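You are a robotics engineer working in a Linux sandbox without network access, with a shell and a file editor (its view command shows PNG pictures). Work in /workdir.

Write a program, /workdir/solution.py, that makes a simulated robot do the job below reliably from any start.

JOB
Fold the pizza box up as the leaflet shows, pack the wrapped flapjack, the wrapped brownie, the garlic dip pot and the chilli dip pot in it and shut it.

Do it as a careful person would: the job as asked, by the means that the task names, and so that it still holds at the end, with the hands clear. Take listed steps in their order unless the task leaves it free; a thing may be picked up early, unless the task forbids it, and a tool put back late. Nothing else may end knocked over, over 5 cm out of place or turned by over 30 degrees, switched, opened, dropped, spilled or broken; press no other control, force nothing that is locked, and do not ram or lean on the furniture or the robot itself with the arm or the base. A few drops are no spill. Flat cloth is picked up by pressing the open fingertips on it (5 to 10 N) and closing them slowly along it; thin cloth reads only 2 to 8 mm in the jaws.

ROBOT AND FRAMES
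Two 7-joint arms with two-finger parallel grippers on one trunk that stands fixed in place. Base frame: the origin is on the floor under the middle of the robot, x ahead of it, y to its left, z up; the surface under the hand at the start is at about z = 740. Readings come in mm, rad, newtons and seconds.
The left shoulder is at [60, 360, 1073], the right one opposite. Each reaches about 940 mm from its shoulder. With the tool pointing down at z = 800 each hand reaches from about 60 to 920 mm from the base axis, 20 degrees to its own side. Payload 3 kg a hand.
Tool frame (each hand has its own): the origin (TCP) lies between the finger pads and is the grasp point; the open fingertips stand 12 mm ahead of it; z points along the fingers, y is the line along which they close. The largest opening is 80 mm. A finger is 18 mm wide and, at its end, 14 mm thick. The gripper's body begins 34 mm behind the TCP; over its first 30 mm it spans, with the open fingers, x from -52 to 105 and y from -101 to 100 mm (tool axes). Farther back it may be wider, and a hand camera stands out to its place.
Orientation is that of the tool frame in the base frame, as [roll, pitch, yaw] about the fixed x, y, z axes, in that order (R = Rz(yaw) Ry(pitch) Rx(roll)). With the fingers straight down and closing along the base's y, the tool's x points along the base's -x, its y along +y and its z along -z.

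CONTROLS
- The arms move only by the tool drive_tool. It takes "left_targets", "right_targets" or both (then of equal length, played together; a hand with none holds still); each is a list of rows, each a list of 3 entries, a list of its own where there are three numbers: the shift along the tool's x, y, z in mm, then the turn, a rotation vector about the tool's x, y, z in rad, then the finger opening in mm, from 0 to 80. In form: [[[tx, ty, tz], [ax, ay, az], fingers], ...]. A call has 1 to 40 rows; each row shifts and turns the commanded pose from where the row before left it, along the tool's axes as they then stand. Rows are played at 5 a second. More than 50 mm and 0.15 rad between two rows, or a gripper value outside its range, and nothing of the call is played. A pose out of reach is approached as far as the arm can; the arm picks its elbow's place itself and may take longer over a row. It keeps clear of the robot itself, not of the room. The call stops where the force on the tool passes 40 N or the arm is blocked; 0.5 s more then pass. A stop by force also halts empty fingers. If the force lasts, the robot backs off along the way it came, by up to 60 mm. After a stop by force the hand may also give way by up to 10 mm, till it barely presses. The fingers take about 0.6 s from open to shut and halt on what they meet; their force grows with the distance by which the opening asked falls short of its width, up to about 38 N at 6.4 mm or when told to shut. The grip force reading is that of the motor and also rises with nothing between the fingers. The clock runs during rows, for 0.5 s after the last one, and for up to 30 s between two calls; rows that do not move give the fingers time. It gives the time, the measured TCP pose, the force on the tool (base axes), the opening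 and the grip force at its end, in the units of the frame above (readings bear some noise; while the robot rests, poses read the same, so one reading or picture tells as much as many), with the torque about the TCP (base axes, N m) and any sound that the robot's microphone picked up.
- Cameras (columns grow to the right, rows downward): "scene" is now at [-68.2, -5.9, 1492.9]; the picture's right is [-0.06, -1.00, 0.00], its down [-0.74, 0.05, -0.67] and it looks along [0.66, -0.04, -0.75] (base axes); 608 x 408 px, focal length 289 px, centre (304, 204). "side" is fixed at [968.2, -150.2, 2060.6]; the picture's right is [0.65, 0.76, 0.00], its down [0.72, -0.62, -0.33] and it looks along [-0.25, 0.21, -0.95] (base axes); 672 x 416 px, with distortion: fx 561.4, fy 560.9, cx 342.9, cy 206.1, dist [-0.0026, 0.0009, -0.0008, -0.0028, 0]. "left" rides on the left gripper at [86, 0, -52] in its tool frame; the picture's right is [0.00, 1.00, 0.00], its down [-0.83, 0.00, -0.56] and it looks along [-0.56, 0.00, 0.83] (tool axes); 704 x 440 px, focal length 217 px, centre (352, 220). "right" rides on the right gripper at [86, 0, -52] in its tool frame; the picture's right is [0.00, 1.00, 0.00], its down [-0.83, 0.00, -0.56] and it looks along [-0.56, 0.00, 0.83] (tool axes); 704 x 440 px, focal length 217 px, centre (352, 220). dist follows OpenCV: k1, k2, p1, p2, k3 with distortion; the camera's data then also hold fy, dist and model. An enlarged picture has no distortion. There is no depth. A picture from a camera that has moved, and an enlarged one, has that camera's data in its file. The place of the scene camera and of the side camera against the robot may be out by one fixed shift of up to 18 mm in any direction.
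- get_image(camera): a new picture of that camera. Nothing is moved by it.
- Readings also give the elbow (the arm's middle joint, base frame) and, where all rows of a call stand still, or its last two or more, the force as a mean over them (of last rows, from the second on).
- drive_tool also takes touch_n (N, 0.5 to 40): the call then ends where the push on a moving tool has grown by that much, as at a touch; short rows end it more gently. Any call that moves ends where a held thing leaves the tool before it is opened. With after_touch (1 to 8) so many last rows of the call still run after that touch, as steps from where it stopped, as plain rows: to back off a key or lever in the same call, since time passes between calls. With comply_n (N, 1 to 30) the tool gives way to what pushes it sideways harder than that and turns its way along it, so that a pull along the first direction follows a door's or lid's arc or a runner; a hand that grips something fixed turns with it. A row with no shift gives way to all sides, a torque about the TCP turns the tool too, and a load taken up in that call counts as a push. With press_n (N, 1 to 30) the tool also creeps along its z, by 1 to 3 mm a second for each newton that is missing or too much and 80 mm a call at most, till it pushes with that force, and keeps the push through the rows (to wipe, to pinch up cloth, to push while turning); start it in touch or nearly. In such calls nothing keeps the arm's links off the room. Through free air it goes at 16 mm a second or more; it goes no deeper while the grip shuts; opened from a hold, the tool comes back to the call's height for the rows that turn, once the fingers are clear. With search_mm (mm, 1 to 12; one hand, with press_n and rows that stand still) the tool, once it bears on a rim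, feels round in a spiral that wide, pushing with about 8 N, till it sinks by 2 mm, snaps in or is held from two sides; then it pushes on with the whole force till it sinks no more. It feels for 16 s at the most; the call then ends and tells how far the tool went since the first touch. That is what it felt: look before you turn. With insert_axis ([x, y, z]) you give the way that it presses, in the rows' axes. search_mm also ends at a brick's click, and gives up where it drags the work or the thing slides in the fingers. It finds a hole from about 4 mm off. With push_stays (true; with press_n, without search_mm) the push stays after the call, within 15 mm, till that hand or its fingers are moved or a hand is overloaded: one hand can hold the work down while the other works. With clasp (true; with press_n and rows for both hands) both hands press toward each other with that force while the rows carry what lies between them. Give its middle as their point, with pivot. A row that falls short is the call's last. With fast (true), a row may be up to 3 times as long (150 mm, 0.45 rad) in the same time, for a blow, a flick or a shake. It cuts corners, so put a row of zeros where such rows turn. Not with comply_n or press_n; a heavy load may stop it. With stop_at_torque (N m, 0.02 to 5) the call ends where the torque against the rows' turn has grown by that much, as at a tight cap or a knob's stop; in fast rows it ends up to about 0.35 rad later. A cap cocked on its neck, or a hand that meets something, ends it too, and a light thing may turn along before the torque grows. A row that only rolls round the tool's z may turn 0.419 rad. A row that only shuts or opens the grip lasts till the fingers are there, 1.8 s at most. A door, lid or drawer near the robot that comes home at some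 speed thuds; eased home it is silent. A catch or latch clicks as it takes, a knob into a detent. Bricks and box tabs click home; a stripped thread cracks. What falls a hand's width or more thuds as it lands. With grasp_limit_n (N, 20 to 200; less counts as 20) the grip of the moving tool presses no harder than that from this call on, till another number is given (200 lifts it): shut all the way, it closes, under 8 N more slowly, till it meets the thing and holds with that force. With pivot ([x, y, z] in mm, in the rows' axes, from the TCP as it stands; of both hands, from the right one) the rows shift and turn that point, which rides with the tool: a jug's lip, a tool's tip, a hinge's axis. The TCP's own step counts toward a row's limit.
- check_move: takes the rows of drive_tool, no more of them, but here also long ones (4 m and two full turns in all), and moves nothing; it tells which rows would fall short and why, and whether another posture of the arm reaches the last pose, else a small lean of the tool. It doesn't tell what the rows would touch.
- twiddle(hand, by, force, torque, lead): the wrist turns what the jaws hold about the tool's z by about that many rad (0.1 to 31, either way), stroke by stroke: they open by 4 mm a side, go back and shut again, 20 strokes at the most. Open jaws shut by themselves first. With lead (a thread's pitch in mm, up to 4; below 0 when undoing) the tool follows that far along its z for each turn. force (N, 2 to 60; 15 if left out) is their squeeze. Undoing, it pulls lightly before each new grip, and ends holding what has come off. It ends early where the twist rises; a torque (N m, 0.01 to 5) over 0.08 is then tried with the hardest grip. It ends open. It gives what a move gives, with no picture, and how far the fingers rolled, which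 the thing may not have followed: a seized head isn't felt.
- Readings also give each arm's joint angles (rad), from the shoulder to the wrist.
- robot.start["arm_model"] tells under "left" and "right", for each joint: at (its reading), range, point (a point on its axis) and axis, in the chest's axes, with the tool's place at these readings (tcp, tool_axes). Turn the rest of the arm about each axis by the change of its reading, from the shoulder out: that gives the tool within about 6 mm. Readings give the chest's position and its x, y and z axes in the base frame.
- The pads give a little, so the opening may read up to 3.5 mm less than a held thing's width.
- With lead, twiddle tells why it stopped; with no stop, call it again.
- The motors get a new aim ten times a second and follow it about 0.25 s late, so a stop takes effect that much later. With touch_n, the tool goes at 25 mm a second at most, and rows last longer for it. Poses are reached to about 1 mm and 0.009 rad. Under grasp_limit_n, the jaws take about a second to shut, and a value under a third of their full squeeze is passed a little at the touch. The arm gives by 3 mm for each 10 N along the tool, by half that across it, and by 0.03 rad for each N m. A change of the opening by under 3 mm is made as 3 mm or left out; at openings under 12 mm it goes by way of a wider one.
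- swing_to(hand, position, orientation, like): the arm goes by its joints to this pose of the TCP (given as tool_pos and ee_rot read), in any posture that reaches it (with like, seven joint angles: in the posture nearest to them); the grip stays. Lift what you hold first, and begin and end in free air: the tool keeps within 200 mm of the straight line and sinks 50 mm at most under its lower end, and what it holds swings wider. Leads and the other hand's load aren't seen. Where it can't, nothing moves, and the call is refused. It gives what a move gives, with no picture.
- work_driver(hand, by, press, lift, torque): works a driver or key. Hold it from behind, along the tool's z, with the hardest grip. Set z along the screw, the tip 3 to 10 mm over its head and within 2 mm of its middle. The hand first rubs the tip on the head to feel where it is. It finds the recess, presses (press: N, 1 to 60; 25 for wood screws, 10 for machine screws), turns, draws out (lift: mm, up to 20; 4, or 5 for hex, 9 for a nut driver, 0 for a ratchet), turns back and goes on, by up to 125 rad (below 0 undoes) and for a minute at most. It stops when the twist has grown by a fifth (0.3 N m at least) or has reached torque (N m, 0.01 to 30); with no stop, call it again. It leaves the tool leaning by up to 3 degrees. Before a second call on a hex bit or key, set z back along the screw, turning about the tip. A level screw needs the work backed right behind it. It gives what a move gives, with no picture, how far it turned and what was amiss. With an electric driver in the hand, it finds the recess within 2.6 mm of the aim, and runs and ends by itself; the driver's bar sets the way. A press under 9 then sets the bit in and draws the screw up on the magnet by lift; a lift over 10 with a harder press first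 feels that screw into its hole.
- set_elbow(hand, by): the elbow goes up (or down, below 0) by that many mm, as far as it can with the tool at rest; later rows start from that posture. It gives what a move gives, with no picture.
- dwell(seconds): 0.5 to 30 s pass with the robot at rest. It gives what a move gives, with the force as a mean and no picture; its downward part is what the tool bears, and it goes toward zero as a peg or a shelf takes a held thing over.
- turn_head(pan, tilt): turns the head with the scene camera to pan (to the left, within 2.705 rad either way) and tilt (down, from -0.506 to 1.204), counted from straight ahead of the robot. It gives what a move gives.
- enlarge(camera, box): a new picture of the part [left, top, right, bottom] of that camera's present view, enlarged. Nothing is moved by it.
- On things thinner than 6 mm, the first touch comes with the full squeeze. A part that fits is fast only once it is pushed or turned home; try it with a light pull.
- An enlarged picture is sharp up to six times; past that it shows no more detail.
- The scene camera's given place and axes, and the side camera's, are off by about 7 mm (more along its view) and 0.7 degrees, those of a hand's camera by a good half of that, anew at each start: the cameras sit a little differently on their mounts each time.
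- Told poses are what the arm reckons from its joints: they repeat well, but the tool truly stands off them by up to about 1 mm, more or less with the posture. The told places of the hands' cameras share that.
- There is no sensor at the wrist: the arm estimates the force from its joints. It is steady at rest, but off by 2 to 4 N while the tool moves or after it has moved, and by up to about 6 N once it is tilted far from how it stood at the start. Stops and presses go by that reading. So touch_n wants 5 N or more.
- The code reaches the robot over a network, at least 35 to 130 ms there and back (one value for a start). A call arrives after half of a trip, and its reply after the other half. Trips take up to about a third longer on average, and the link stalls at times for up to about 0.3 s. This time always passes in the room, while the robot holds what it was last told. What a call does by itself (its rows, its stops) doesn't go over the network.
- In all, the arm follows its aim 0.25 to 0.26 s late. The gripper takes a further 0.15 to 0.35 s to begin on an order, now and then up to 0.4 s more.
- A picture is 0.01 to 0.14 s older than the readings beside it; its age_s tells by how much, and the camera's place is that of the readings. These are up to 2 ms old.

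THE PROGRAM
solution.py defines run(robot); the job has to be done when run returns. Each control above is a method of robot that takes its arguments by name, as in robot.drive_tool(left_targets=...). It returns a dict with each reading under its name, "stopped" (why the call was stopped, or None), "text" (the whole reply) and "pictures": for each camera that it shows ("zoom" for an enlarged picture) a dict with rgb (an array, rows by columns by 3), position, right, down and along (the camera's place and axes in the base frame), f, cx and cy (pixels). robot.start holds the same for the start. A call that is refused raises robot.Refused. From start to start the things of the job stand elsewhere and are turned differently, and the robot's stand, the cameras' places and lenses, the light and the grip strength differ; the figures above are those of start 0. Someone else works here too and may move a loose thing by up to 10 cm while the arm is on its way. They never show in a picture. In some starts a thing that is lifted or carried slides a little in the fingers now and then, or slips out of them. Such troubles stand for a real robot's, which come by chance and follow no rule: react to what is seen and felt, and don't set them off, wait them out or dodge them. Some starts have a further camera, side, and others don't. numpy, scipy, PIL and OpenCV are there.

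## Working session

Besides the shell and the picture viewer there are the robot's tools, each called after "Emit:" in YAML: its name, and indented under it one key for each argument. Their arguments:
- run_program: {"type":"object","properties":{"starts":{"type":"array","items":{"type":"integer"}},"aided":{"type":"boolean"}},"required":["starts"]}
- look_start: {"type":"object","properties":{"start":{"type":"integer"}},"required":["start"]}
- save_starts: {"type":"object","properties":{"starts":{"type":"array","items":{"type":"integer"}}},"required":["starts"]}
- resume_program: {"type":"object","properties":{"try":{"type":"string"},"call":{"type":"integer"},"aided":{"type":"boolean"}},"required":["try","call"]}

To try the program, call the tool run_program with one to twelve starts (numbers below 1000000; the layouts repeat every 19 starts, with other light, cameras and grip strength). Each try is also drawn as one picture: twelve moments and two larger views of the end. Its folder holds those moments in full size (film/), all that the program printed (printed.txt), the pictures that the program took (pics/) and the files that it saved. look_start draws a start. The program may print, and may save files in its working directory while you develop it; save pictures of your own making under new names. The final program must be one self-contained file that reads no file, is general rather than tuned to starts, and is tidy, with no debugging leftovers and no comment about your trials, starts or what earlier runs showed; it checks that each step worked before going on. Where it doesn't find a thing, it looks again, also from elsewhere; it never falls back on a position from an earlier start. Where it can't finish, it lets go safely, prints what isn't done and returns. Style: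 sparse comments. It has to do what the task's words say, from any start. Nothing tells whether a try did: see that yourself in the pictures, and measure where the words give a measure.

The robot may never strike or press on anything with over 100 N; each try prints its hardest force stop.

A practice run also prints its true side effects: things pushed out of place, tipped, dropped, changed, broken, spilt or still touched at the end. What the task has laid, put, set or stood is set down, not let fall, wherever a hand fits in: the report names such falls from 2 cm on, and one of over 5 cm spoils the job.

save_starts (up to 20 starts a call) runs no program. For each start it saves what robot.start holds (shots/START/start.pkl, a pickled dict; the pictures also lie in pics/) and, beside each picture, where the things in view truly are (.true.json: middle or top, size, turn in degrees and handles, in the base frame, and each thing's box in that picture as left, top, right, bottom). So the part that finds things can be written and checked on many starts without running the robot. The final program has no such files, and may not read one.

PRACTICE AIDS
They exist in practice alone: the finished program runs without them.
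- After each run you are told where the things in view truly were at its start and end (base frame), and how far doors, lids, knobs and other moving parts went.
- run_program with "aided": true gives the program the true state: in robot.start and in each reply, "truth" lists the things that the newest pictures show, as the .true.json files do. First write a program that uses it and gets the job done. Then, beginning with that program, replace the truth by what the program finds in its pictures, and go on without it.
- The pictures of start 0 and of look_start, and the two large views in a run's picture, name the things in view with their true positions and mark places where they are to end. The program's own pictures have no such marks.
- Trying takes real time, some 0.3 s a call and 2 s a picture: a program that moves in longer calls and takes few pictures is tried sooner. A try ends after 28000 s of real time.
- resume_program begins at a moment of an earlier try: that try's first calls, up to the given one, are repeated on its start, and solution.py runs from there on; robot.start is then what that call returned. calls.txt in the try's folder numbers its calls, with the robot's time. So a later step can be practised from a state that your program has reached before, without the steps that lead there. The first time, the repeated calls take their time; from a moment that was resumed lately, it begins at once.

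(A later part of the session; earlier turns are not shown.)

```bash
cd /workdir; cat src/a_base.py src/b_model.py
```

```text
"""Folds the pizza box as the leaflet shows, packs the four sides and shuts it.

Lengths are in mm, angles in degrees. The box frame has its origin under the middle of the
base, x across the box, y toward the lid and z up.
"""
import re
from contextlib import suppress
from functools import partial
from itertools import zip_longest
from typing import NamedTuple

import cv2
import numpy as np
from numpy.linalg import norm
from scipy.spatial.transform import Rotation

TABLE = 740.0
HANDS = ('left', 'right')
OTHER = {'left': 'right', 'right': 'left'}
HEADING = {'left': 115, 'right': 245}  # where the hand camera stands with the wrist mid-range
TIP = (0, 0, 12)
STILL = [(None, None, None)]


class Trouble(Exception):
    """A step did not go as planned."""


class Lost(Exception):
    """A thing cannot be found."""


def vec(*values):
    return np.array(values, float)


def sin(a):
    return np.sin(np.radians(a))


def cos(a):
    return np.cos(np.radians(a))


def wrap(a, span=360):
    return (a + span / 2) % span - span / 2


def rot_x(a):
    return np.array([[1, 0, 0], [0, cos(a), -sin(a)], [0, sin(a), cos(a)]])


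def rot_y(a):
    return np.array([[cos(a), 0, sin(a)], [0, 1, 0], [-sin(a), 0, cos(a)]])


def rot_z(a):
    return np.array([[cos(a), -sin(a), 0], [sin(a), cos(a), 0], [0, 0, 1]])


def turned(rotvec):
    return Rotation.from_rotvec(rotvec).as_matrix()


def turn_between(start, end):
    return Rotation.from_matrix(start.T @ end).as_rotvec()


def down(head, lean=0, toward=None):
    """Fingers down, camera on the side `head`, wrist leaning to the side `toward`."""
    toward = head if toward is None else toward
    return rot_z(toward) @ rot_y(lean) @ rot_z(head - toward) @ np.diag([1., -1, -1])


class Frame:
    def __init__(self, origin, axes):
        self.origin, self.axes = np.asarray(origin, float), axes
        self.yaw = np.degrees(np.arctan2(axes[1, 0], axes[0, 0]))

    @staticmethod
    def flat(x, y, yaw, z=TABLE):
        return Frame((x, y, z), rot_z(yaw))

    @property
    def place(self):
        return vec(*self.origin[:2], self.yaw)

    def point(self, p):
        return self.origin + np.asarray(p, float) @ self.axes.T

    def local(self, p):
        return (np.asarray(p, float) - self.origin) @ self.axes

    def sub(self, x, y, yaw=0):
        return Frame(self.point((x, y, 0)), self.axes @ rot_z(yaw))

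    def hinged(self, pivot, rotation):
        """This frame after a turn about one of its points."""
        return Frame(self.point(pivot - rotation @ pivot), self.axes @ rotation)

    def __call__(self, p, rotation, opening=None, at=TIP):
        """The waypoint that puts the tool's point `at` on the point p of this frame."""
        rotation = self.axes @ rotation
        return self.point(p) - rotation @ np.asarray(at, float), rotation, opening


ROOM = Frame.flat(0, 0, 0)


class Arms:
    """Drives the hands through waypoints (position, rotation, opening); None keeps a value."""

    def __init__(self, robot):
        self.robot, self.reading, self.clicks = robot, robot.start, 0
        self.aim = {h: self.pose(h) for h in HANDS}
        self.grip = {h: float(np.clip(self.opening(h), 0, 80)) for h in HANDS}

    def pose(self, hand):
        rotation = Rotation.from_euler('xyz', self.reading[hand + '_ee_rot']).as_matrix()
        return vec(*self.reading[hand + '_tool_pos']), rotation

    def tip(self, hand):
        position, rotation = self.pose(hand)
        return position + rotation @ TIP

    def force(self, hand):
        return vec(*self.reading.get(hand + '_mean force', self.reading[hand + '_ft_force']))

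    def load(self, hand):
        return norm(self.force(hand))

    def opening(self, hand):
        return self.reading[hand + '_opening']

    def wait(self, seconds):
        self.reading = self.robot.dwell(seconds=seconds)

    def spread(self, ways, step):
        """One waypoint for each row; the hands reach their n-th waypoints together."""
        rows = {hand: [(*self.aim[hand], self.grip[hand])] for hand in ways}
        for stage in zip_longest(*ways.values(), fillvalue=STILL[0]):
            legs = {}
            for hand, goal in zip(ways, stage):
                p, rotation, _ = last = rows[hand][-1]
                q, end, grip = [old if new is None else new for old, new in zip(last, goal)]
                legs[hand] = p, rotation, q - p, turn_between(rotation, end), float(np.clip(grip, 0, 80))
            n = 1 + int(max(max(norm(leg[2]) / step, norm(leg[3]) / .145) for leg in legs.values()) - 1e-6)
            for hand, (p, rotation, shift, turn, grip) in legs.items():
                rows[hand] += [(p + shift * k, rotation @ turned(turn * k), grip) for k in np.arange(1, n + 1) / n]
        return {hand: way[1:] for hand, way in rows.items()}

    def go(self, ways, step=45, **options):
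        """Plays the ways together. Raises Trouble where a hand is stopped or falls short."""
        rows, targets = self.spread(ways, step), {}
        for hand, way in rows.items():
            targets[hand + '_targets'] = [
                [((q - p) @ rotation).tolist(), turn_between(rotation, end).tolist(), grip]
                for (p, rotation, *_), (q, end, grip) in zip([self.aim[hand], *way], way[:40])]
        self.reading = self.robot.drive_tool(**targets, **options)
        text, stopped = self.reading['text'], self.reading['stopped'] or ''
        self.clicks += sum(line.count('click') for line in text.split('\n') if line.startswith('heard'))
        played = min(40, len(way))
        for hand, way in rows.items():
            *self.aim[hand], self.grip[hand] = way[played - 1]
        short = re.search(r'out of reach.*?row (\d+).*short by ([\d.]+) mm and ([\d.]+) rad', text)
        if stopped or short:
            idle = {hand: [(*self.aim[hand], None)] * len(way) for hand in HANDS if hand not in ways}
            self.aim.update({hand: self.pose(hand) for hand in (HANDS if stopped else ways)})
            if 'left the tool' in stopped and self.grip['left' if 'left hand' in stopped else 'right']:
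                played = min(played, int(re.search(r'row (\d+)', stopped)[1])) - 1
                rows.update(idle)
            elif not stopped and float(short[2]) < 3 and float(short[3]) < .1:
                played = int(short[1])
            else:
                raise Trouble(stopped or 'a pose is out of reach')
        if played < len(way):
            self.go({hand: way[played:] for hand, way in rows.items()}, step, **options)

    def up(self, hand, height):
        p, rotation = self.aim[hand]
        rise = max(0, TABLE + height - (p + rotation @ TIP)[2])
        return [(p + (0, 0, rise * k), rotation, None) for k in (.4, 1)]

    def travel(self, goals, height, land=True):
        """Lifts the hands, takes them across, turning each wrist the way it can go, and lowers them."""
        ways = {}
        for hand, (goal, end, opening) in goals.items():
            way = self.up(hand, height)
            p, rotation, _ = way[-1]
            over = goal + (0, 0, max(0, TABLE + height - (goal + end @ TIP)[2]))
            a, b = [HEADING[hand] + wrap(np.degrees(np.arctan2(r[0, 1], -r[1, 1])) - HEADING[hand])
                    for r in (rotation, end)]
            half = rotation @ turned(turn_between(rotation, end) / 2) if abs(a - b) < 120 else down((a + b) / 2)
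            ways[hand] = way + [((p + over) / 2, half, opening), (over, end, opening)]
            ways[hand] += [(goal + (over - goal) * k, end, opening) for k in (.2, .06, 0)] * land
        self.go(ways)
        for hand in () if land else goals:
            (p, rotation), (q, end) = self.aim[hand], self.pose(hand)
            if norm(p - q) > 3 or norm(turn_between(rotation, end)) > .03:
                self.aim[hand] = q, end

    def untwist(self, hand):
        """Brings the elbow back on top if the arm has wound itself up."""
        joints, (p, rotation) = self.reading[hand + '_joint angles'], self.aim[hand]
        if max(abs(joints[0] - joints[2]) / 2, abs(joints[4])) > .8 or abs(joints[1] * joints[2]) > .25 or joints[5] < 0:
            with suppress(self.robot.Refused):
                self.reading = self.robot.swing_to(
                    hand=hand, position=p.tolist(), orientation=Rotation.from_matrix(rotation).as_euler('xyz').tolist(),
                    like=[0, 0, 0, 2.2, 0, .9, joints[6]])
                self.aim[hand] = self.pose(hand)

    def press(self, hands, newtons):
        """Lowers hands that hover just over the card until each pushes with that force."""
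        def lowered(hand, by):
            return self.aim[hand][0] - (0, 0, by), self.aim[hand][1], None
        free = {h: self.force(h)[2] for h in hands}
        self.go({h: [lowered(h, by) for by in np.linspace(3, 5 + newtons / 3, 3 + int(newtons / 5))] + STILL * 2
                 for h in hands}, step=5)
        for _ in range(6):
            lack = {h: newtons + free[h] - self.force(h)[2] for h in hands}
            if max(map(abs, lack.values())) < 3.5:
                return
            self.go({h: [lowered(h, np.clip(lack[h] / 2.6, -4, 4))] + STILL * 2 for h in hands})
        raise Trouble('no firm touch')

    def bear(self, hand, pose, depth, newtons):
        """Goes to pose(depth), and deeper, until the hand pushes sideways with that force; returns the depth."""
        for _ in range(4):
            self.go({hand: [pose(depth)] + STILL * 2}, step=5)
            lack = newtons - norm(self.force(hand)[:2])
            if lack < 2:
                return depth
            depth += min(3.5, lack / 1.2)
        raise Trouble('no hold on the edge')


def mirrored(x, y):
    """A symmetrical outline from its right half."""
    return list(zip(x, y)) + [(-a, b) for a, b in zip(x, y)][::-1]


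def prism(outline, low, high):
    return np.array([(x, y, z) for z in (low, high) for x, y in outline], float)


def block(xs, ys, zs):
    return prism([(x, y) for x in xs for y in ys], *zs)


def border(outline, gap):
    """Points along a convex outline, each with the direction that leads out of it."""
    corners, found = vec(*outline), []
    for a, b in zip(corners, np.roll(corners, -1, 0)):
        length = norm(b - a)
        out = vec(b[1] - a[1], a[0] - b[0]) / length
        out *= np.sign(out @ (a - corners.mean(0)))
        count = int(length / gap)
        found += [(*(a + (b - a) * (i + .5) / count), *out) for i in range(count)]
    return np.array(found)


# name: parent, a point of the crease, the heading from the crease onto the panel, the flat outline
PANELS = {
    'base': (None, None, None, mirrored((91.5, 91.5), (-96.5, 96.5))),
    'front': ('base', (0, -96.5), -90, mirrored((93, 93), (-135.6, -96.5))),
    'top': ('front', (0, -135.6), -90, mirrored((90, 90), (-142.4, -135.6))),
    'inner': ('top', (0, -142.4), -90, mirrored((86.5, 89.5), (-180, -142.4))),
    'back': ('base', (0, 96.5), 90, mirrored((92, 92), (96.5, 135.6))),
    'lid': ('back', (0, 135.6), 90, mirrored((88, 88), (135.6, 318.3))),
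    'flap': ('lid', (0, 318.3), 90, mirrored((82.7, 71.3), (318.3, 349))),
}
for _side, _heading in ((1, 0), (-1, 180)):
    for _name, _parent, _crease, _toward, _outline in (
            ('side', 'base', (91.5, 0), _heading, ((91.5, -93.3), (130.8, -93.3), (130.8, 93.3), (91.5, 93.3))),
            ('front ear', ('side', _side), (0, -93.3), -90,
             ((94, -93.3), (128.7, -93.3), (128.7, -125), (119, -143.5), (94, -143.5))),
            ('back ear', ('side', _side), (0, 93.3), 90,
             ((94, 93.3), (128.7, 93.3), (128.7, 121), (119, 139.5), (94, 139.5))),
            ('wing', 'lid', (86.5, 0), _heading,
             ((86.5, 140), (99, 146), (110, 158), (118.5, 175), (118.5, 300), (86.5, 312)))):
        PANELS[_name, _side] = (_parent, (_side * _crease[0], _crease[1]), _toward,
                                [(_side * x, y) for x, y in _outline])
CARD = 2.8
SLABS = {name: prism(panel[3], 0, CARD) for name, panel in PANELS.items()}
BORDERS = {name: border(panel[3], 5) for name, panel in PANELS.items()}


class Box(Frame):
    """The place of the box and the angle of each of its creases."""

    def __init__(self, place, fold):
        super().__init__((*place[:2], TABLE), rot_z(place[2]))
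        self.fold, self.panels = fold, {}
        for name, (parent, crease, heading, _) in PANELS.items():
            self.panels[name] = self if parent is None else self.panels[parent].hinged(
                vec(*crease, CARD / 2), rot_z(heading) @ rot_y(-fold.get(name, 0)) @ rot_z(-heading))

    def at(self, place):
        return Box(place, self.fold)

    def bent(self, angles):
        return Box(self.place, {**self.fold, **angles})

    def solids(self):
        return [frame.point(SLABS[name]) for name, frame in self.panels.items()]
```

```bash
cd /workdir; cat src/c_sight.py src/d_plan.py
```

```text
SHOULDER = {'left': vec(60, 360, 1073), 'right': vec(60, -360, 1073)}
BALL = np.array([rot_z(a) @ (cos(b), 0, sin(b)) for a in range(0, 360, 45) for b in (-65, -22, 22, 65)])
CELL = 4
GRID = np.stack(np.meshgrid(np.arange(100, 1000, CELL), np.arange(-500, 900, CELL), [TABLE], indexing='ij'), -1)[:, :, 0]


def grown(mask, by):
    return cv2.dilate(np.uint8(mask), cv2.getStructuringElement(cv2.MORPH_ELLIPSE, (2 * by + 1,) * 2)) > 0


def robot_solids(arms, camera):
    """Rough shapes of the hands and arms, to tell what they hide from a camera."""
    solids = []
    for hand in HANDS:
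        tool, half = Frame(*arms.pose(hand)), arms.opening(hand) / 2
        parts = [block((-12, 12), (s * (half - 2), s * (half + 28)), (-36, 14)) for s in (1, -1)]
        parts += [block((-30, 30), (-105, 105), (-107, -33)), block((-55, 50), (-50, 50), (-270, -38))]
        if hand != camera:
            parts.append(block((30, 115), (-22, 22), (-95, -38)))
        joints = tool.point((0, 0, -240)), vec(*arms.reading[hand + '_elbow']), SHOULDER[hand]
        links = [np.vstack([joint + 85 * BALL for joint in joints[i:i + 2]]) for i in (0, 1)]
        solids += [tool.point(part) for part in parts] + links * (hand != camera)
    return solids


class View:
    """A picture, balanced so that the table is grey, and the place of its camera."""

    def __init__(self, camera, picture, mount, error, white, hiding):
        self.camera, self.mount, self.size = camera, mount, picture['rgb'].shape[:2]
        self.told = Frame(picture['position'], np.column_stack([picture[k] for k in ('right', 'down', 'along')]))
        self.f, self.middle = picture['f'], vec(picture['cx'], picture['cy']) - .5
        self.correct(error)
        self.clear = np.float32(~self.mask(hiding))
        rgb = cv2.GaussianBlur(np.float32(picture['rgb']) + 1, (0, 0), .7)
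        self.white = self.table_colour(rgb) if white is None else white
        self.rgb = rgb / np.float32(self.white)
        red, green, blue = cv2.split(self.rgb)
        self.warmth = red - blue
        self.hue = np.dstack([np.log(red / green), np.log(green / blue)])
        self.card = np.float32((np.abs(self.hue - (.18, .3)) < (.12, .17)).all(2) & (green > .2))

    def table_colour(self, rgb):
        spots = self.pixels(GRID[60:180, 75:275].reshape(-1, 3))
        colours = self.read(rgb, spots)[self.read(self.clear, spots) > .9]
        hues = np.diff(np.log(colours))
        counts, a, b = np.histogram2d(*hues.T, 31, [(-.16, .16), (-.24, .24)])
        i, j = np.unravel_index(cv2.GaussianBlur(counts, (0, 0), 1.5).argmax(), counts.shape)
        return np.median(colours[np.abs(hues - (a[i], b[j])).max(1) < .06], 0)

    def correct(self, error):
        """The error is a shift and a turn in the axes of the camera's mount."""
        self.eye = Frame(self.told.origin + self.mount @ error[:3],
                         turned(self.mount @ np.radians(error[3:])) @ self.told.axes)

    def pixels(self, points):
        p = self.eye.local(points)
        return self.middle + self.f * p[..., :2] / np.maximum(p[..., 2:], 1)

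    def read(self, image, pixels):
        """The image's values at these pixels; zero outside it."""
        spots = np.float32(pixels.reshape(-1, pixels.shape[-2], 2).clip(-9, 9999))
        values = cv2.remap(np.float32(image), spots, None, cv2.INTER_LINEAR)
        return values.reshape(pixels.shape[:-1] + image.shape[2:])

    def from_above(self, image, points=GRID):
        return self.read(image, self.pixels(points))

    def mask(self, solids, near=8):
        image = np.zeros(self.size, np.uint8)
        for p in map(self.eye.local, solids):
            a, b = p[p[:, 2] > near, None], p[p[:, 2] <= near]
            if len(a):
                cuts = a + (b - a) * (a[..., 2:] - near) / (a[..., 2:] - b[:, 2:])
                p = np.vstack([a[:, 0], cuts.reshape(-1, 3)])
                hull = cv2.convexHull(np.int32((self.middle + self.f * p[:, :2] / p[:, 2:]) * 8))
                cv2.fillConvexPoly(image, hull, 1, shift=3)
        return image > 0

    def evidence(self):
        return (2 * self.card - 1) * self.clear


def edge_points(box, eye, shift=(0, 0)):
    """The border points of all panels, on the face that the eye sees, shifted outward and along."""
    points = []
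    for name, frame in box.panels.items():
        flat, out = BORDERS[name][:, :2], BORDERS[name][:, 2:]
        flat = flat + shift[0] * out + shift[1] * out[:, ::-1] * (1, -1)
        points.append(frame.point(np.c_[flat, np.full(len(flat), CARD * (frame.local(eye)[2] > 0))]))
    return np.vstack(points)


class Edges:
    """Where a view shows the outline of the box, within `reach` mm of where it is expected."""

    def __init__(self, view, box, reach):
        points, outward, onward = [edge_points(box, view.eye.origin, s) for s in ((0, 0), (1, 0), (0, 1))]
        spots, scale = view.pixels(points), view.eye.local(points)[:, 2].clip(1) / view.f
        normal = (view.pixels(onward) - spots)[:, ::-1] * (1, -1)
        normal /= norm(normal, axis=1, keepdims=True) + 1e-9
        breadth = ((view.pixels(outward) - spots) * normal).sum(1)
        normal *= np.sign(breadth)[:, None]
        body = view.mask(box.solids())
        line = spots[:, None] + normal[:, None] * np.c_[[-4, 0, 4, 6]]
        self.use = ((view.read(view.clear, line).min(1) > .9) & (view.read(body, line[:, 2:]).max(1) < .1)
                    & (np.abs(breadth) * scale > .15) & (scale * view.f > 30))
        self.view, self.normal, self.scale = view, normal[self.use], scale[self.use]
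        self.found, self.seen = spots[self.use], np.zeros(self.use.sum(), bool)
        if self.use.any():
            self.search(np.clip(reach / self.scale, 2, 40))

    def search(self, reach):
        steps = np.arange(-int(reach.max()) - 4, int(reach.max()) + 5)
        line = self.found[:, None] + self.normal[:, None] * steps[:, None]
        warmth, card, clear = [self.view.read(image, line) for image in
                               (self.view.warmth, self.view.card, self.view.clear)]
        fall = warmth[:, :-2] - warmth[:, 2:]
        off = np.abs(steps[3:-3]) / reach[:, None]
        merit = (fall[:, 2:-2] * (1 - .4 * off) * (off <= 1) * (card[:, :-6] > .5) * (card[:, 6:] < .5)
                 * (clear[:, 6:] > .9))
        rows, best = np.arange(len(line)), merit.argmax(1)
        weights = fall[rows[:, None], best[:, None] + np.arange(1, 4)].clip(1e-6)
        self.found = self.found + self.normal * (steps[best + 3] + weights @ (-1, 0, 1) / weights.sum(1))[:, None]
        self.seen = merit[rows, best] > .04

    def misses(self, box):
        spots = self.view.pixels(edge_points(box, self.view.eye.origin)[self.use])
        return (((spots - self.found) * self.normal).sum(1) * self.scale)[self.seen]


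def agreement(views, box):
    """The share of the expected outline that the views show in its place."""
    edges = [Edges(view, box, 5) for view in views]
    return sum((np.abs(e.misses(box)) < np.maximum(2.8, e.scale[e.seen])).sum() for e in edges) / max(
        30, sum(len(e.seen) for e in edges))


def fit(views, box, creases=(), errors=None, leeway=(40, 40, 15), reaches=(16, 10, 6, 4, 3)):
    """Fits the place of the box, the given creases and, if given, the cameras' errors to the views.

    Returns the box and how uncertain its place is.
    """
    cameras = list(errors or ())
    start = np.hstack([box.place, [box.fold.get(name, 0) for name in creases], *[errors[c] for c in cameras]])
    leeway = np.hstack([leeway, [8] * len(creases),
                        *[np.repeat((15, 1) if camera == 'scene' else (4, .5), 3) for camera in cameras]])

    def build(values):
        for i, camera in enumerate(cameras):
            errors[camera] = values[3 + len(creases):][6 * i:6 * i + 6]
        for view in views if cameras else ():
            view.correct(errors[view.camera])
        return Box(values[:3], {**box.fold, **dict(zip(creases, values[3:]))})

    def misses(values):
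        guess = build(values)
        return np.hstack([e.misses(guess) for e in edges])

    values = start
    for reach in reaches:
        guess = build(values)
        edges = [Edges(view, guess, reach) for view in views]
        miss = misses(values)
        slope = np.column_stack([misses(values + nudge) - miss for nudge in np.eye(len(values)) * .02]) / .02
        step = np.zeros(len(values))
        for softness in (reach, reach / 2, reach / 4, reach / 4):
            weight = .25 / (1 + ((miss + slope @ step) / softness) ** 2)
            stiffness = slope.T * weight @ slope + np.diag(leeway ** -2.)
            step = -np.linalg.solve(stiffness, slope.T * weight @ miss + (values - start) / leeway ** 2)
        values = values + step
    return build(values), np.sqrt(np.diag(np.linalg.inv(stiffness))[:3] @ (1, 1, 2.3 ** 2))


def scan(views, box, crease, angles):
    """The box with the angle at this crease that explains the views best; a tie keeps the expected one."""
    evidence = [view.evidence() for view in views]

    def merit(angle):
        solids = box.bent({crease: angle}).solids()
        shown = sum(e[view.mask(solids)].sum() for view, e in zip(views, evidence))
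        return shown - 2 * abs(angle - box.fold.get(crease, 0))
    return box.bent({crease: max(angles, key=merit)})


def search(view, box, yaws):
    """The place on the table where the outline of the box matches a wide view best."""
    half = 100
    shown = cv2.copyMakeBorder(view.from_above(view.evidence()), *[half] * 4, cv2.BORDER_CONSTANT)
    around = GRID[:2 * half + 1, :2 * half + 1] - GRID[half, half] + box.origin
    best = -np.inf
    for yaw in yaws:
        body = view.from_above(view.mask(box.at((*box.origin[:2], yaw)).solids()), around) > .5
        match = cv2.matchTemplate(shown, np.float32(1.6 * body - .6 * grown(body, 4)), cv2.TM_CCORR)
        if match.max() > best:
            best, place = match.max(), (*GRID.reshape(-1, 3)[match.argmax(), :2], yaw)
    return box.at(place)


def covered(views, box):
    """The points of the flat blank that most views show as hidden under something."""
    votes = sum(view.from_above(view.evidence() * view.mask(box.solids())) for view in views)
    return GRID[grown(~grown(votes > -.9, 1), 1)]


class Food(NamedTuple):
    size: tuple
    height: float
    label: tuple
    colour: tuple
    spot: tuple

    @property
    def round(self):
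        return self.size[0] == self.size[1]

    def depth(self, size, x, y):
        return size[0] / 2 - np.hypot(x, y) if self.round else np.minimum(size[0] / 2 - abs(x), size[1] / 2 - abs(y))


# top face, height, white label, colour against the table, place in the box
FOOD = {
    'wrapped flapjack': Food((100, 42), 22, (45, 19), (1.38, 1.1, .7), (-39, 30, 90)),
    'wrapped brownie': Food((75, 46), 26, (45, 19), (.62, .47, .41), (39, -31, 90)),
    'garlic dip pot': Food((53, 53), 30, (53, 53), (1.55, 1.55, 1.55), (-36, -51, 63)),
    'chilli dip pot': Food((53, 53), 30, (41, 41), (1.2, .5, .43), (33, 47, 54)),
}
BOARD = 10


def match_food(view, food, guess, span, cell, turns):
    """The frame under the food within `span` of the guess, and how well the view matches it, up to 1."""
    half, steps = (np.add(food.size, 16) / 2 / cell).astype(int), int(span / cell)
    x, y = np.meshgrid(*[np.arange(-n, n + 1) * cell for n in half], indexing='ij')
    label, top = food.depth(food.label, x, y), food.depth(food.size, x, y)
    pattern = np.float32(np.clip(label / max(cell, 1.5) + .5, 0, 1) - .2 * ((abs(x) < 17) & (abs(y) < 4)))
    band, window = np.float32((top > 1) & (top < 5)), np.float32(label > -6)
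    x, y = np.meshgrid(*[np.arange(-n, n + 1) * cell for n in half + steps], indexing='ij')
    points, best = np.dstack([x, y, np.full(x.shape, food.height)]), (guess, 0)
    for turn in (0,) if food.round else turns:
        frame = guess.sub(0, 0, turn)
        rgb = view.from_above(view.rgb, frame.point(points)) + 1e-3
        off = np.log(cv2.GaussianBlur(rgb, (0, 0), 1.2 / cell) / food.colour)
        tint = np.diff(off) / (.12 + .45 * abs(np.diff(np.log(food.colour))))
        alike = np.float32(np.exp(-(tint ** 4).sum(2) - (off[..., 0] / (.4 if food.label == food.size else .6)) ** 4))
        shape = cv2.matchTemplate(rgb[..., 2], pattern, cv2.TM_CCOEFF_NORMED, mask=window)
        body = cv2.matchTemplate(alike, band / band.sum(), cv2.TM_CCORR)
        score = np.nan_to_num(shape, posinf=0, neginf=0).clip(0, 1) * (body / .6).clip(0, 1)
        if score.max() > best[1]:
            shift = (np.unravel_index(score.argmax(), score.shape) - vec(steps)) * cell
            best = frame.sub(*shift), score.max()
    return best


def patch(*rectangles):
    """Points round rectangles that are given as (least x, most x, least y, most y)."""
    return np.vstack([border(((a, c), (b, c), (b, d), (a, d)), 12)[:, :2] for a, b, c, d in rectangles])


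class Needs(NamedTuple):
    """What some work needs around the box, in the box frame."""
    bare: np.ndarray  # nothing may stand here
    low: np.ndarray  # nothing taller than the food may stand here
    borne: np.ndarray  # this has to lie on the table
    reach: list  # hand, fingertip, rotation
    yaws: tuple = (-180, 0, 180)  # least, best, most


def at_wing(back):
    """The farthest pose of the right hand at a wing, with the back wall at this angle."""
    return 'right', rot_x(back) @ (85, 174, -8) + (0, 96.5, 0), rot_x(back) @ down(270, 15, 0)


LID_FLAT = (-119, 119, 135, 349)
FOR_SIDES = Needs(
    patch((-131, 131, -145, 140), (-93, 93, -183, 0), LID_FLAT, (-178, 178, -190, -55)),
    patch((-245, 245, -210, -10), (-225, 225, 0, 70)),
    patch((-178, 178, -190, 135)),
    [('right', (-25, -72, 3), down(180, 18)), ('right', (-143, -112, 0), down(190)),
     ('right', (-65, -115, 16), down(190, 20, 180))],
    (60, 85, 135))
FOR_WALLS = Needs(
    patch((-138, 138, -150, 150), (-93, 93, -183, 0), LID_FLAT, (-45, 5, -215, 0)),
    patch((-230, 230, -190, 190), (-120, 80, -300, 0)),
    patch((-95, 95, -215, 135)),
    [('right', (0, -55, 3), down(270, 12)), ('right', (130, -130, 16), down(270, 10)),
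     ('right', (67, -69, 16), down(270, 10)), ('right', (-49, -80, 45), down(180)),
     ('left', (-135, 125, 65), down(90, 10)), ('left', (-67, 69, 65), down(90, 10))],
    (-15, 15, 45))
FOR_LID = Needs(
    patch((-110, 110, -115, 135), LID_FLAT, (-55, 30, 135, 425)),
    patch((-200, 110, -290, 0)),
    patch((-95, 95, -100, 140)),
    [at_wing(46), ('right', (33, 47, 9), down(234)), ('left', (0, 270, 190), rot_x(-42) @ down(180))],
    (-10, 5, 45))


def placed(points, places):
    """The points of the box frame as they lie for each of the places."""
    x, y, yaw = places.T[..., None]
    return x + cos(yaw) * points[:, 0] - sin(yaw) * points[:, 1], y + sin(yaw) * points[:, 0] + cos(yaw) * points[:, 1]


def spare_reach(hand, tip, rotation, places):
    """How much of the arm's length is to spare at this pose, for each place of the box."""
    wrist = tip - 219 * rotation[:, 2]
    x, y = placed(np.array([wrist, tip]), places)
    arm = np.c_[x[:, 0], y[:, 0], np.full(len(x), TABLE + wrist[2])] - SHOULDER[hand]
    axis = np.c_[np.diff(x), np.diff(y), np.full(len(x), tip[2] - wrist[2])] / 219
    stretch = np.hypot((arm * axis).sum(1), norm(np.cross(arm, axis), axis=1) - 88)
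    return np.minimum(712 - stretch, stretch - 260)


class Table:
    """A map of what stands on the table besides the box."""

    def __init__(self):
        self.taken = np.zeros(GRID.shape[:2], bool)
        self.by_food = np.zeros(GRID.shape[:2], bool)

    def update(self, view, box, food):
        shade = [prism(solid[:, :2], TABLE, solid[:, 2].max()) for solid in box.solids()]
        known = ~grown(view.from_above(view.clear * ~view.mask(shade)) < .99, 4)
        light = np.log(view.rgb[..., 1])
        steep = np.hypot(cv2.Sobel(light, -1, 1, 0), cv2.Sobel(light, -1, 0, 1)) / 8
        odd = (np.abs(cv2.GaussianBlur(view.hue, (0, 0), 1)).max(2) > .11) | (light < -1) | (steep > .07)
        self.taken[known] = view.from_above(odd)[known] > .5
        for item in food:
            self.by_food |= norm(GRID[..., :2] - item.origin[:2], axis=2) < 105
        near = (GRID[..., 0] < 450) & (abs(GRID[..., 1]) < 230)
        self.edge = GRID[(self.taken & near).sum(1) > .7 * near.sum(1).max(), 0, 0].max(initial=200)
        count, parts, sizes, _ = cv2.connectedComponentsWithStats(np.uint8(self.taken & (GRID[..., 0] > self.edge + 30)))
        things = (parts > 0) & (sizes[parts, cv2.CC_STAT_AREA] > 25)
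        self.room = [CELL * (cv2.distanceTransform(np.uint8(~m), cv2.DIST_L2, 5)
                             - cv2.distanceTransform(np.uint8(m), cv2.DIST_L2, 5))
                     for m in (things, things & ~self.by_food)]

    def margin(self, needs, places):
        """The least room to spare, for each place of the box."""
        margins = [spare_reach(*pose, places) for pose in needs.reach]
        for points, room in zip((needs.bare, needs.low), self.room):
            cells = [((v - v0) / CELL).round().astype(int).clip(0, n - 1)
                     for v, v0, n in zip(placed(points, places), GRID[0, 0], room.shape)]
            margins.append(room[tuple(cells)].min(1))
        least, _, most = needs.yaws
        return np.min([*margins, placed(needs.bare, places)[0].min(1) - 180,
                       placed(needs.borne, places)[0].min(1) - self.edge,
                       20 + 4 * np.minimum(places[:, 2] - least, most - places[:, 2])], 0)

    def better_place(self, needs, box):
        """Where the box should go for this work; None if it may stay."""
        least, best, most = needs.yaws
        places = np.mgrid[400:700:10, 0:380:10, least:most + 1:5].reshape(3, -1).T
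        margin, here = self.margin(needs, places), self.margin(needs, box.place[None])[0]
        if here > min(10, margin.max() - 6):
            return None
        effort = norm(places[:, :2] - box.place[:2], axis=1) / 40 + abs(places[:, 2] - best) / 5
        goal = places[np.argmax(np.minimum(margin, 35) - effort)]
        return goal if (abs(goal - box.place) > (8, 8, 3)).any() else None

    def route(self, box, goal, reach=()):
        """Places that lead the box to the goal past the other things."""
        outline = np.vstack([box.local(frame.point(np.c_[BORDERS[name][::3, :2], BORDERS[name][::3, 0] * 0]))
                             for name, frame in box.panels.items()])[:, :2]
        share = np.linspace(0, 1, 13)[:, None]
        bows = np.mgrid[-120:121:20, -120:121:20, :1].reshape(3, -1).T
        routes = box.place + share * (*(goal - box.place)[:2], wrap(goal[2] - box.yaw)) + \
            4 * share * (1 - share) * bows[:, None]
        margin = self.margin(Needs(outline, outline[:1], FOR_LID.borne, reach, (-999, 0, 999)), routes.reshape(-1, 3))
        cost = (np.clip(25 - margin, 0, None) ** 2).reshape(len(bows), -1).sum(1) + norm(bows, axis=1)
        return routes[cost.argmin()]

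    def press_points(self, route):
        """Two fingertip poses with which the hands can slide the flat blank along the route."""
        spots = [(x, y, 10) for x in (-70, -35, 0, 35, 70) for y in range(-165, 300, 30)]
        spots = vec(*spots, *[(x, y, 10) for x in (-110, 110) for y in range(-75, 76, 30)])
        x, y = placed(spots, route)
        left, right = [np.minimum([spare_reach(hand, spot, down(0), route).min() for spot in spots],
                                  x.min(0) - self.edge - 30) for hand in HANDS]
        dx, dy = x[:, :, None] - x[:, None], y[:, :, None] - y[:, None]
        heading = np.degrees(np.arctan2(dy, dx))
        merit = np.min(np.broadcast_arrays(left[:, None], right, np.hypot(dx, dy)[0] - 205,
                                           3 * (heading.min(0) - 40), 3 * (155 - heading.max(0))), 0)
        i, j = np.unravel_index(merit.argmax(), merit.shape)
        heading = heading[0, i, j] - route[0, 2]
        return {'left': (spots[i], down(heading)), 'right': (spots[j], down(heading + 180))}
```

```bash
cd /workdir; cat src/e_bench.py
```

```text
class Bench:
    """Keeps track of the box and the food, and brings the box to where the hands can work on it."""

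    def __init__(self, robot):
        self.robot, self.arms, self.table = robot, Arms(robot), Table()
        self.errors = {camera: np.zeros(6) for camera in ('scene', *HANDS)}
        self.whites, self.food = {}, {}
        self.box = Box((550, 150, 0), {})

    def angle(self, crease):
        return self.box.fold.get(crease, 0)

    def expect(self, angles):
        self.box = self.box.bent(angles)

    def view(self, camera, part=None):
        reply = self.robot.get_image(camera=camera) if part is None else self.robot.enlarge(camera=camera, box=part)
        view = View(camera, reply['pictures'][camera if part is None else 'zoom'],
                    self.arms.pose(camera)[1] if camera in HANDS else np.eye(3),
                    self.errors[camera], self.whites.get(camera), robot_solids(self.arms, camera))
        self.whites[camera] = view.white
        return view

    def clear_height(self):
        return max(75, max(solid[:, 2].max() for solid in self.box.solids()) - TABLE + 35)

    def overhead(self, x, y, turn=90):
        """Poses high over this point from which both hand cameras see the table."""
        return {'left': ROOM((x, y + 140, 250), down(180 - turn)), 'right': ROOM((x, y - 140, 250), down(180 + turn))}

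    def parked(self, hand):
        y = self.box.origin[1]
        return ROOM((430, y + 380, 250), down(150)) if hand == 'left' else ROOM((430, y - 400, 230), down(270))

    def calibrate(self):
        """Finds the flat blank and, from it, how the cameras sit on their mounts. Returns the views."""
        self.robot.turn_head(pan=.15, tilt=.85)
        for shift in (0, 50, -50):
            views = []
            for x, turn in ((480, 0), (600, 175), (540, 90)):
                self.arms.travel(self.overhead(x, 140 + shift, turn), 200)
                views += [self.view(hand) for hand in HANDS]
            self.scene = self.view('scene')
            self.errors = {camera: np.zeros(6) for camera in self.errors}
            box, _ = fit([self.scene], search(self.scene, self.box, range(-180, 180, 4)))
            self.box, _ = fit(views + [self.scene], box, errors=self.errors, reaches=(45, 30, 20, 12, 6, 4, 3))
            if min(agreement([view], self.box) for view in views) > .7:
                return views + [self.scene]
        raise Lost('the flat box')

    def measure(self, views, box, creases):
        """Fits the box to the views; if that is poor, starts again from other angles at the creases."""
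        best = box, 0
        for guess in [box] + [box.bent({crease: angle}) for crease in creases for angle in (90, 0, 45)]:
            guess, _ = fit(views, guess)
            for crease in creases:
                guess = scan(views, guess, crease, range(-60 if 'ear' in crease[0] else 0, 131, 4))
            guess, doubt = fit(views, guess, list(guess.fold), reaches=(10, 6, 4, 3))
            best = max(best, (guess, agreement(views, guess) * (doubt < 2)), key=lambda found: found[1])
            if best[1] > .9:
                break
        return best

    def survey(self, *creases):
        """Finds the box from above and measures these creases."""
        for shift, least in ((0, .85), (0, .85), (60, .78), (-60, .7)):
            x, y = np.clip(self.box.origin[:2], (500, 40), (570, 260))
            self.arms.travel(self.overhead(x, y + shift), self.clear_height())
            for hand in HANDS:
                self.arms.untwist(hand)
            views, self.scene = [self.view(hand) for hand in HANDS], self.view('scene')
            found = self.measure(views, self.box, creases)
            if found[1] < .9:
                box = search(self.scene, self.box, self.box.yaw + np.arange(-60, 61, 4))
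                found = max(self.measure(views, fit(views + [self.scene], box)[0], creases), found, key=lambda f: f[1])
            self.box = found[0]
            if found[1] > least:
                return self.table.update(self.scene, self.box, self.food.values())
        raise Lost('the box')

    def glance(self, hands):
        """Checks, from where the hands are, that the box has not been moved."""
        views = [self.view(hand) for hand in hands]
        box, _ = fit(views, self.box, list(self.box.fold), leeway=(4, 4, 1.5), reaches=(10, 6, 4, 3))
        if agreement(views, box) < .65 or norm((box.place - self.box.place) * (1, 1, 2)) > 8:
            raise Trouble('the box is not where it was')

    def approach(self, goals):
        """Brings hands over their goals, looks once more and lowers them. An idle hand is parked."""
        idle = {hand: self.parked(hand) for hand in HANDS if hand not in goals}
        self.arms.travel({**idle, **goals}, self.clear_height(), land=False)
        self.glance(goals)
        self.arms.travel(goals, self.clear_height())

    def pinch(self, hand, goal, least=1.5, most=16):
        self.arms.go({hand: [(*goal[:2], 0)] + STILL * 2})
        if not least < self.arms.opening(hand) < most:
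            raise Trouble('the card is not in the jaws')

    def let_go(self):
        """Opens the jaws, wide for springy card and a little for food, and draws both hands back."""
        arms = self.arms
        wider = {hand: np.interp(arms.opening(hand), (1, 1.5, 30, 36, 66), (0, 70, 70, 50, 80)) for hand in HANDS}
        with suppress(Trouble):
            arms.go({hand: [(None, None, wider[hand])] + STILL * 3 for hand in HANDS}, grasp_limit_n=200)
        back = {hand: [(p - 50 * rotation[:, 2], None, None)] for hand, (p, rotation) in arms.aim.items()}
        try:
            arms.go(back, step=15)
        except Trouble:
            for hand in HANDS:
                with suppress(Trouble):
                    arms.go({hand: back[hand]}, step=15)

    def settle(self, needs):
        """Moves the box, if it has to, to a place that suits the work."""
        for _ in range(6):
            goal = self.table.better_place(needs, self.box)
            if goal is None:
                return
            try:
                (self.carry if self.angle(('side', 1)) > 70 else self.slide)(goal)
            except Trouble as trouble:
                print(f'moving the box: {trouble}')
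                self.let_go()
            self.survey()

    def lead(self, hands, route):
        """Takes the box along the route with the hands that are on it."""
        arms = self.arms
        held = {hand: (self.box.local(arms.aim[hand][0]), self.box.axes.T @ arms.aim[hand][1]) for hand in hands}
        ways = {hand: [Frame.flat(*place)(*held[hand], at=(0, 0, 0)) for place in route] for hand in hands}
        try:
            arms.go({hand: way[1:] for hand, way in ways.items()}, step=10 if len(hands) > 1 else 25)
        finally:
            off = sum(norm([waypoint[0] - arms.pose(hand)[0] for waypoint in ways[hand]], axis=1) for hand in hands)
            self.box = self.box.at(route[off.argmin()])

    def slide(self, goal):
        """Slides the flat blank under a fingertip of each hand."""
        turn = wrap(goal[2] - self.box.yaw)
        route = self.table.route(self.box, goal)[:int(12 * min(1, 85 / max(abs(turn), 1))) + 1]
        self.approach({hand: self.box(*pose, 0) for hand, pose in self.table.press_points(route).items()})
        self.arms.press(HANDS, 11)
        self.lead(HANDS, route)

    def carry(self, goal):
        """Slides the box by a wall."""
        tip, rotation = ((0, -93.1, 16), down(180)) if self.angle('front') > 80 else ((92.5, 0, 16), down(90))
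        self.approach({'left': self.box(tip, rotation, 36)})
        self.pinch('left', self.box(tip, rotation))
        self.lead(['left'], self.table.route(self.box, goal, [('left', tip, rotation)]))
        self.arms.go({'left': [(None, None, 36)] + STILL})

    def uncover(self, cover):
        """Holds the blank down and pushes off the thing that lies on these points of its rim."""
        x, y, _ = self.box.local(cover).mean(0)
        line = self.box.sub(x, y, 90 * np.sign(y) if abs(y - 83) > 2 * abs(x) else 90 - 90 * np.sign(x))
        start, rim = line.local(cover)[:, 0].min(), line.local(np.vstack(self.box.solids()))[:, 0].max()
        pusher, holder = HANDS[::1 if line.origin[1] > self.box.origin[1] else -1]
        spot = max(block((-60, 60), (-50, 50), (10, 10)),
                   key=lambda spot: spare_reach(holder, spot, down(0), self.box.place[None]))

        def pushing(x):
            return line((x - 15, 0, 8), down(0, 28, 180), 60, (-8.7, 0, 12))
        self.approach({holder: self.box(spot, down(HEADING[holder] - self.box.yaw), 0), pusher: pushing(start - 22)})
        self.arms.press([holder], 18)
        self.arms.go({pusher: [pushing(rim + 6)] + STILL + [pushing(rim - 25)]}, step=3)

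    def find_food(self, name):
        """Looks for it with the head, then from above with the right hand."""
        corners = self.scene.pixels(block((250, 850), (-420, 380), (TABLE, TABLE)))
        part = np.clip([*corners.min(0), *corners.max(0)], 0, self.scene.size[::-1] * 2).tolist()
        for post in (None, (480, -120), (600, -220), (480, -300), (400, -20), (520, 100)):
            if post:
                self.arms.travel({'left': self.parked('left'), 'right': ROOM((*post, 270), down(180))}, 240)
            view = self.view('right') if post else self.view('scene', part)
            item, score = match_food(view, FOOD[name], Frame.flat(550, -20, 0, TABLE + BOARD), 400, 2.5,
                                     range(-90, 90, 15))
            if score > .75:
                self.food[name] = item
                return item
        raise Lost('the ' + name)

    def see_food(self, name, guess, heading):
        """Its place near the guess as the right hand sees it, or None. Glare may hide it from one side."""
        food = FOOD[name]
        for aside in (0, 60, -60):
            post = Frame.flat(*guess.origin[:2], heading)((0, aside, 85), down(0), food.size[1] + 14)
            self.arms.travel({'left': self.parked('left'), 'right': post}, 85, land=False)
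            view, found = self.view('right'), []
            item, _ = match_food(view, food, guess, 30, 1.5, range(-30, 31, 5))
            sight = item.point((0, 0, food.height)) - view.eye.origin
            for floor in (CARD,) if self.in_box(item) else (BOARD, 0):
                under = item.origin + sight * (TABLE + floor - item.origin[2]) / sight[2]
                found.append(match_food(view, food, Frame(under, item.axes), 3, .5, range(-4, 5)))
            item, score = max(found, key=lambda match: match[1])
            if score > .78:
                return item

    def in_box(self, item):
        return np.abs(self.box.local(item.origin)[:2]).max() < 85
```

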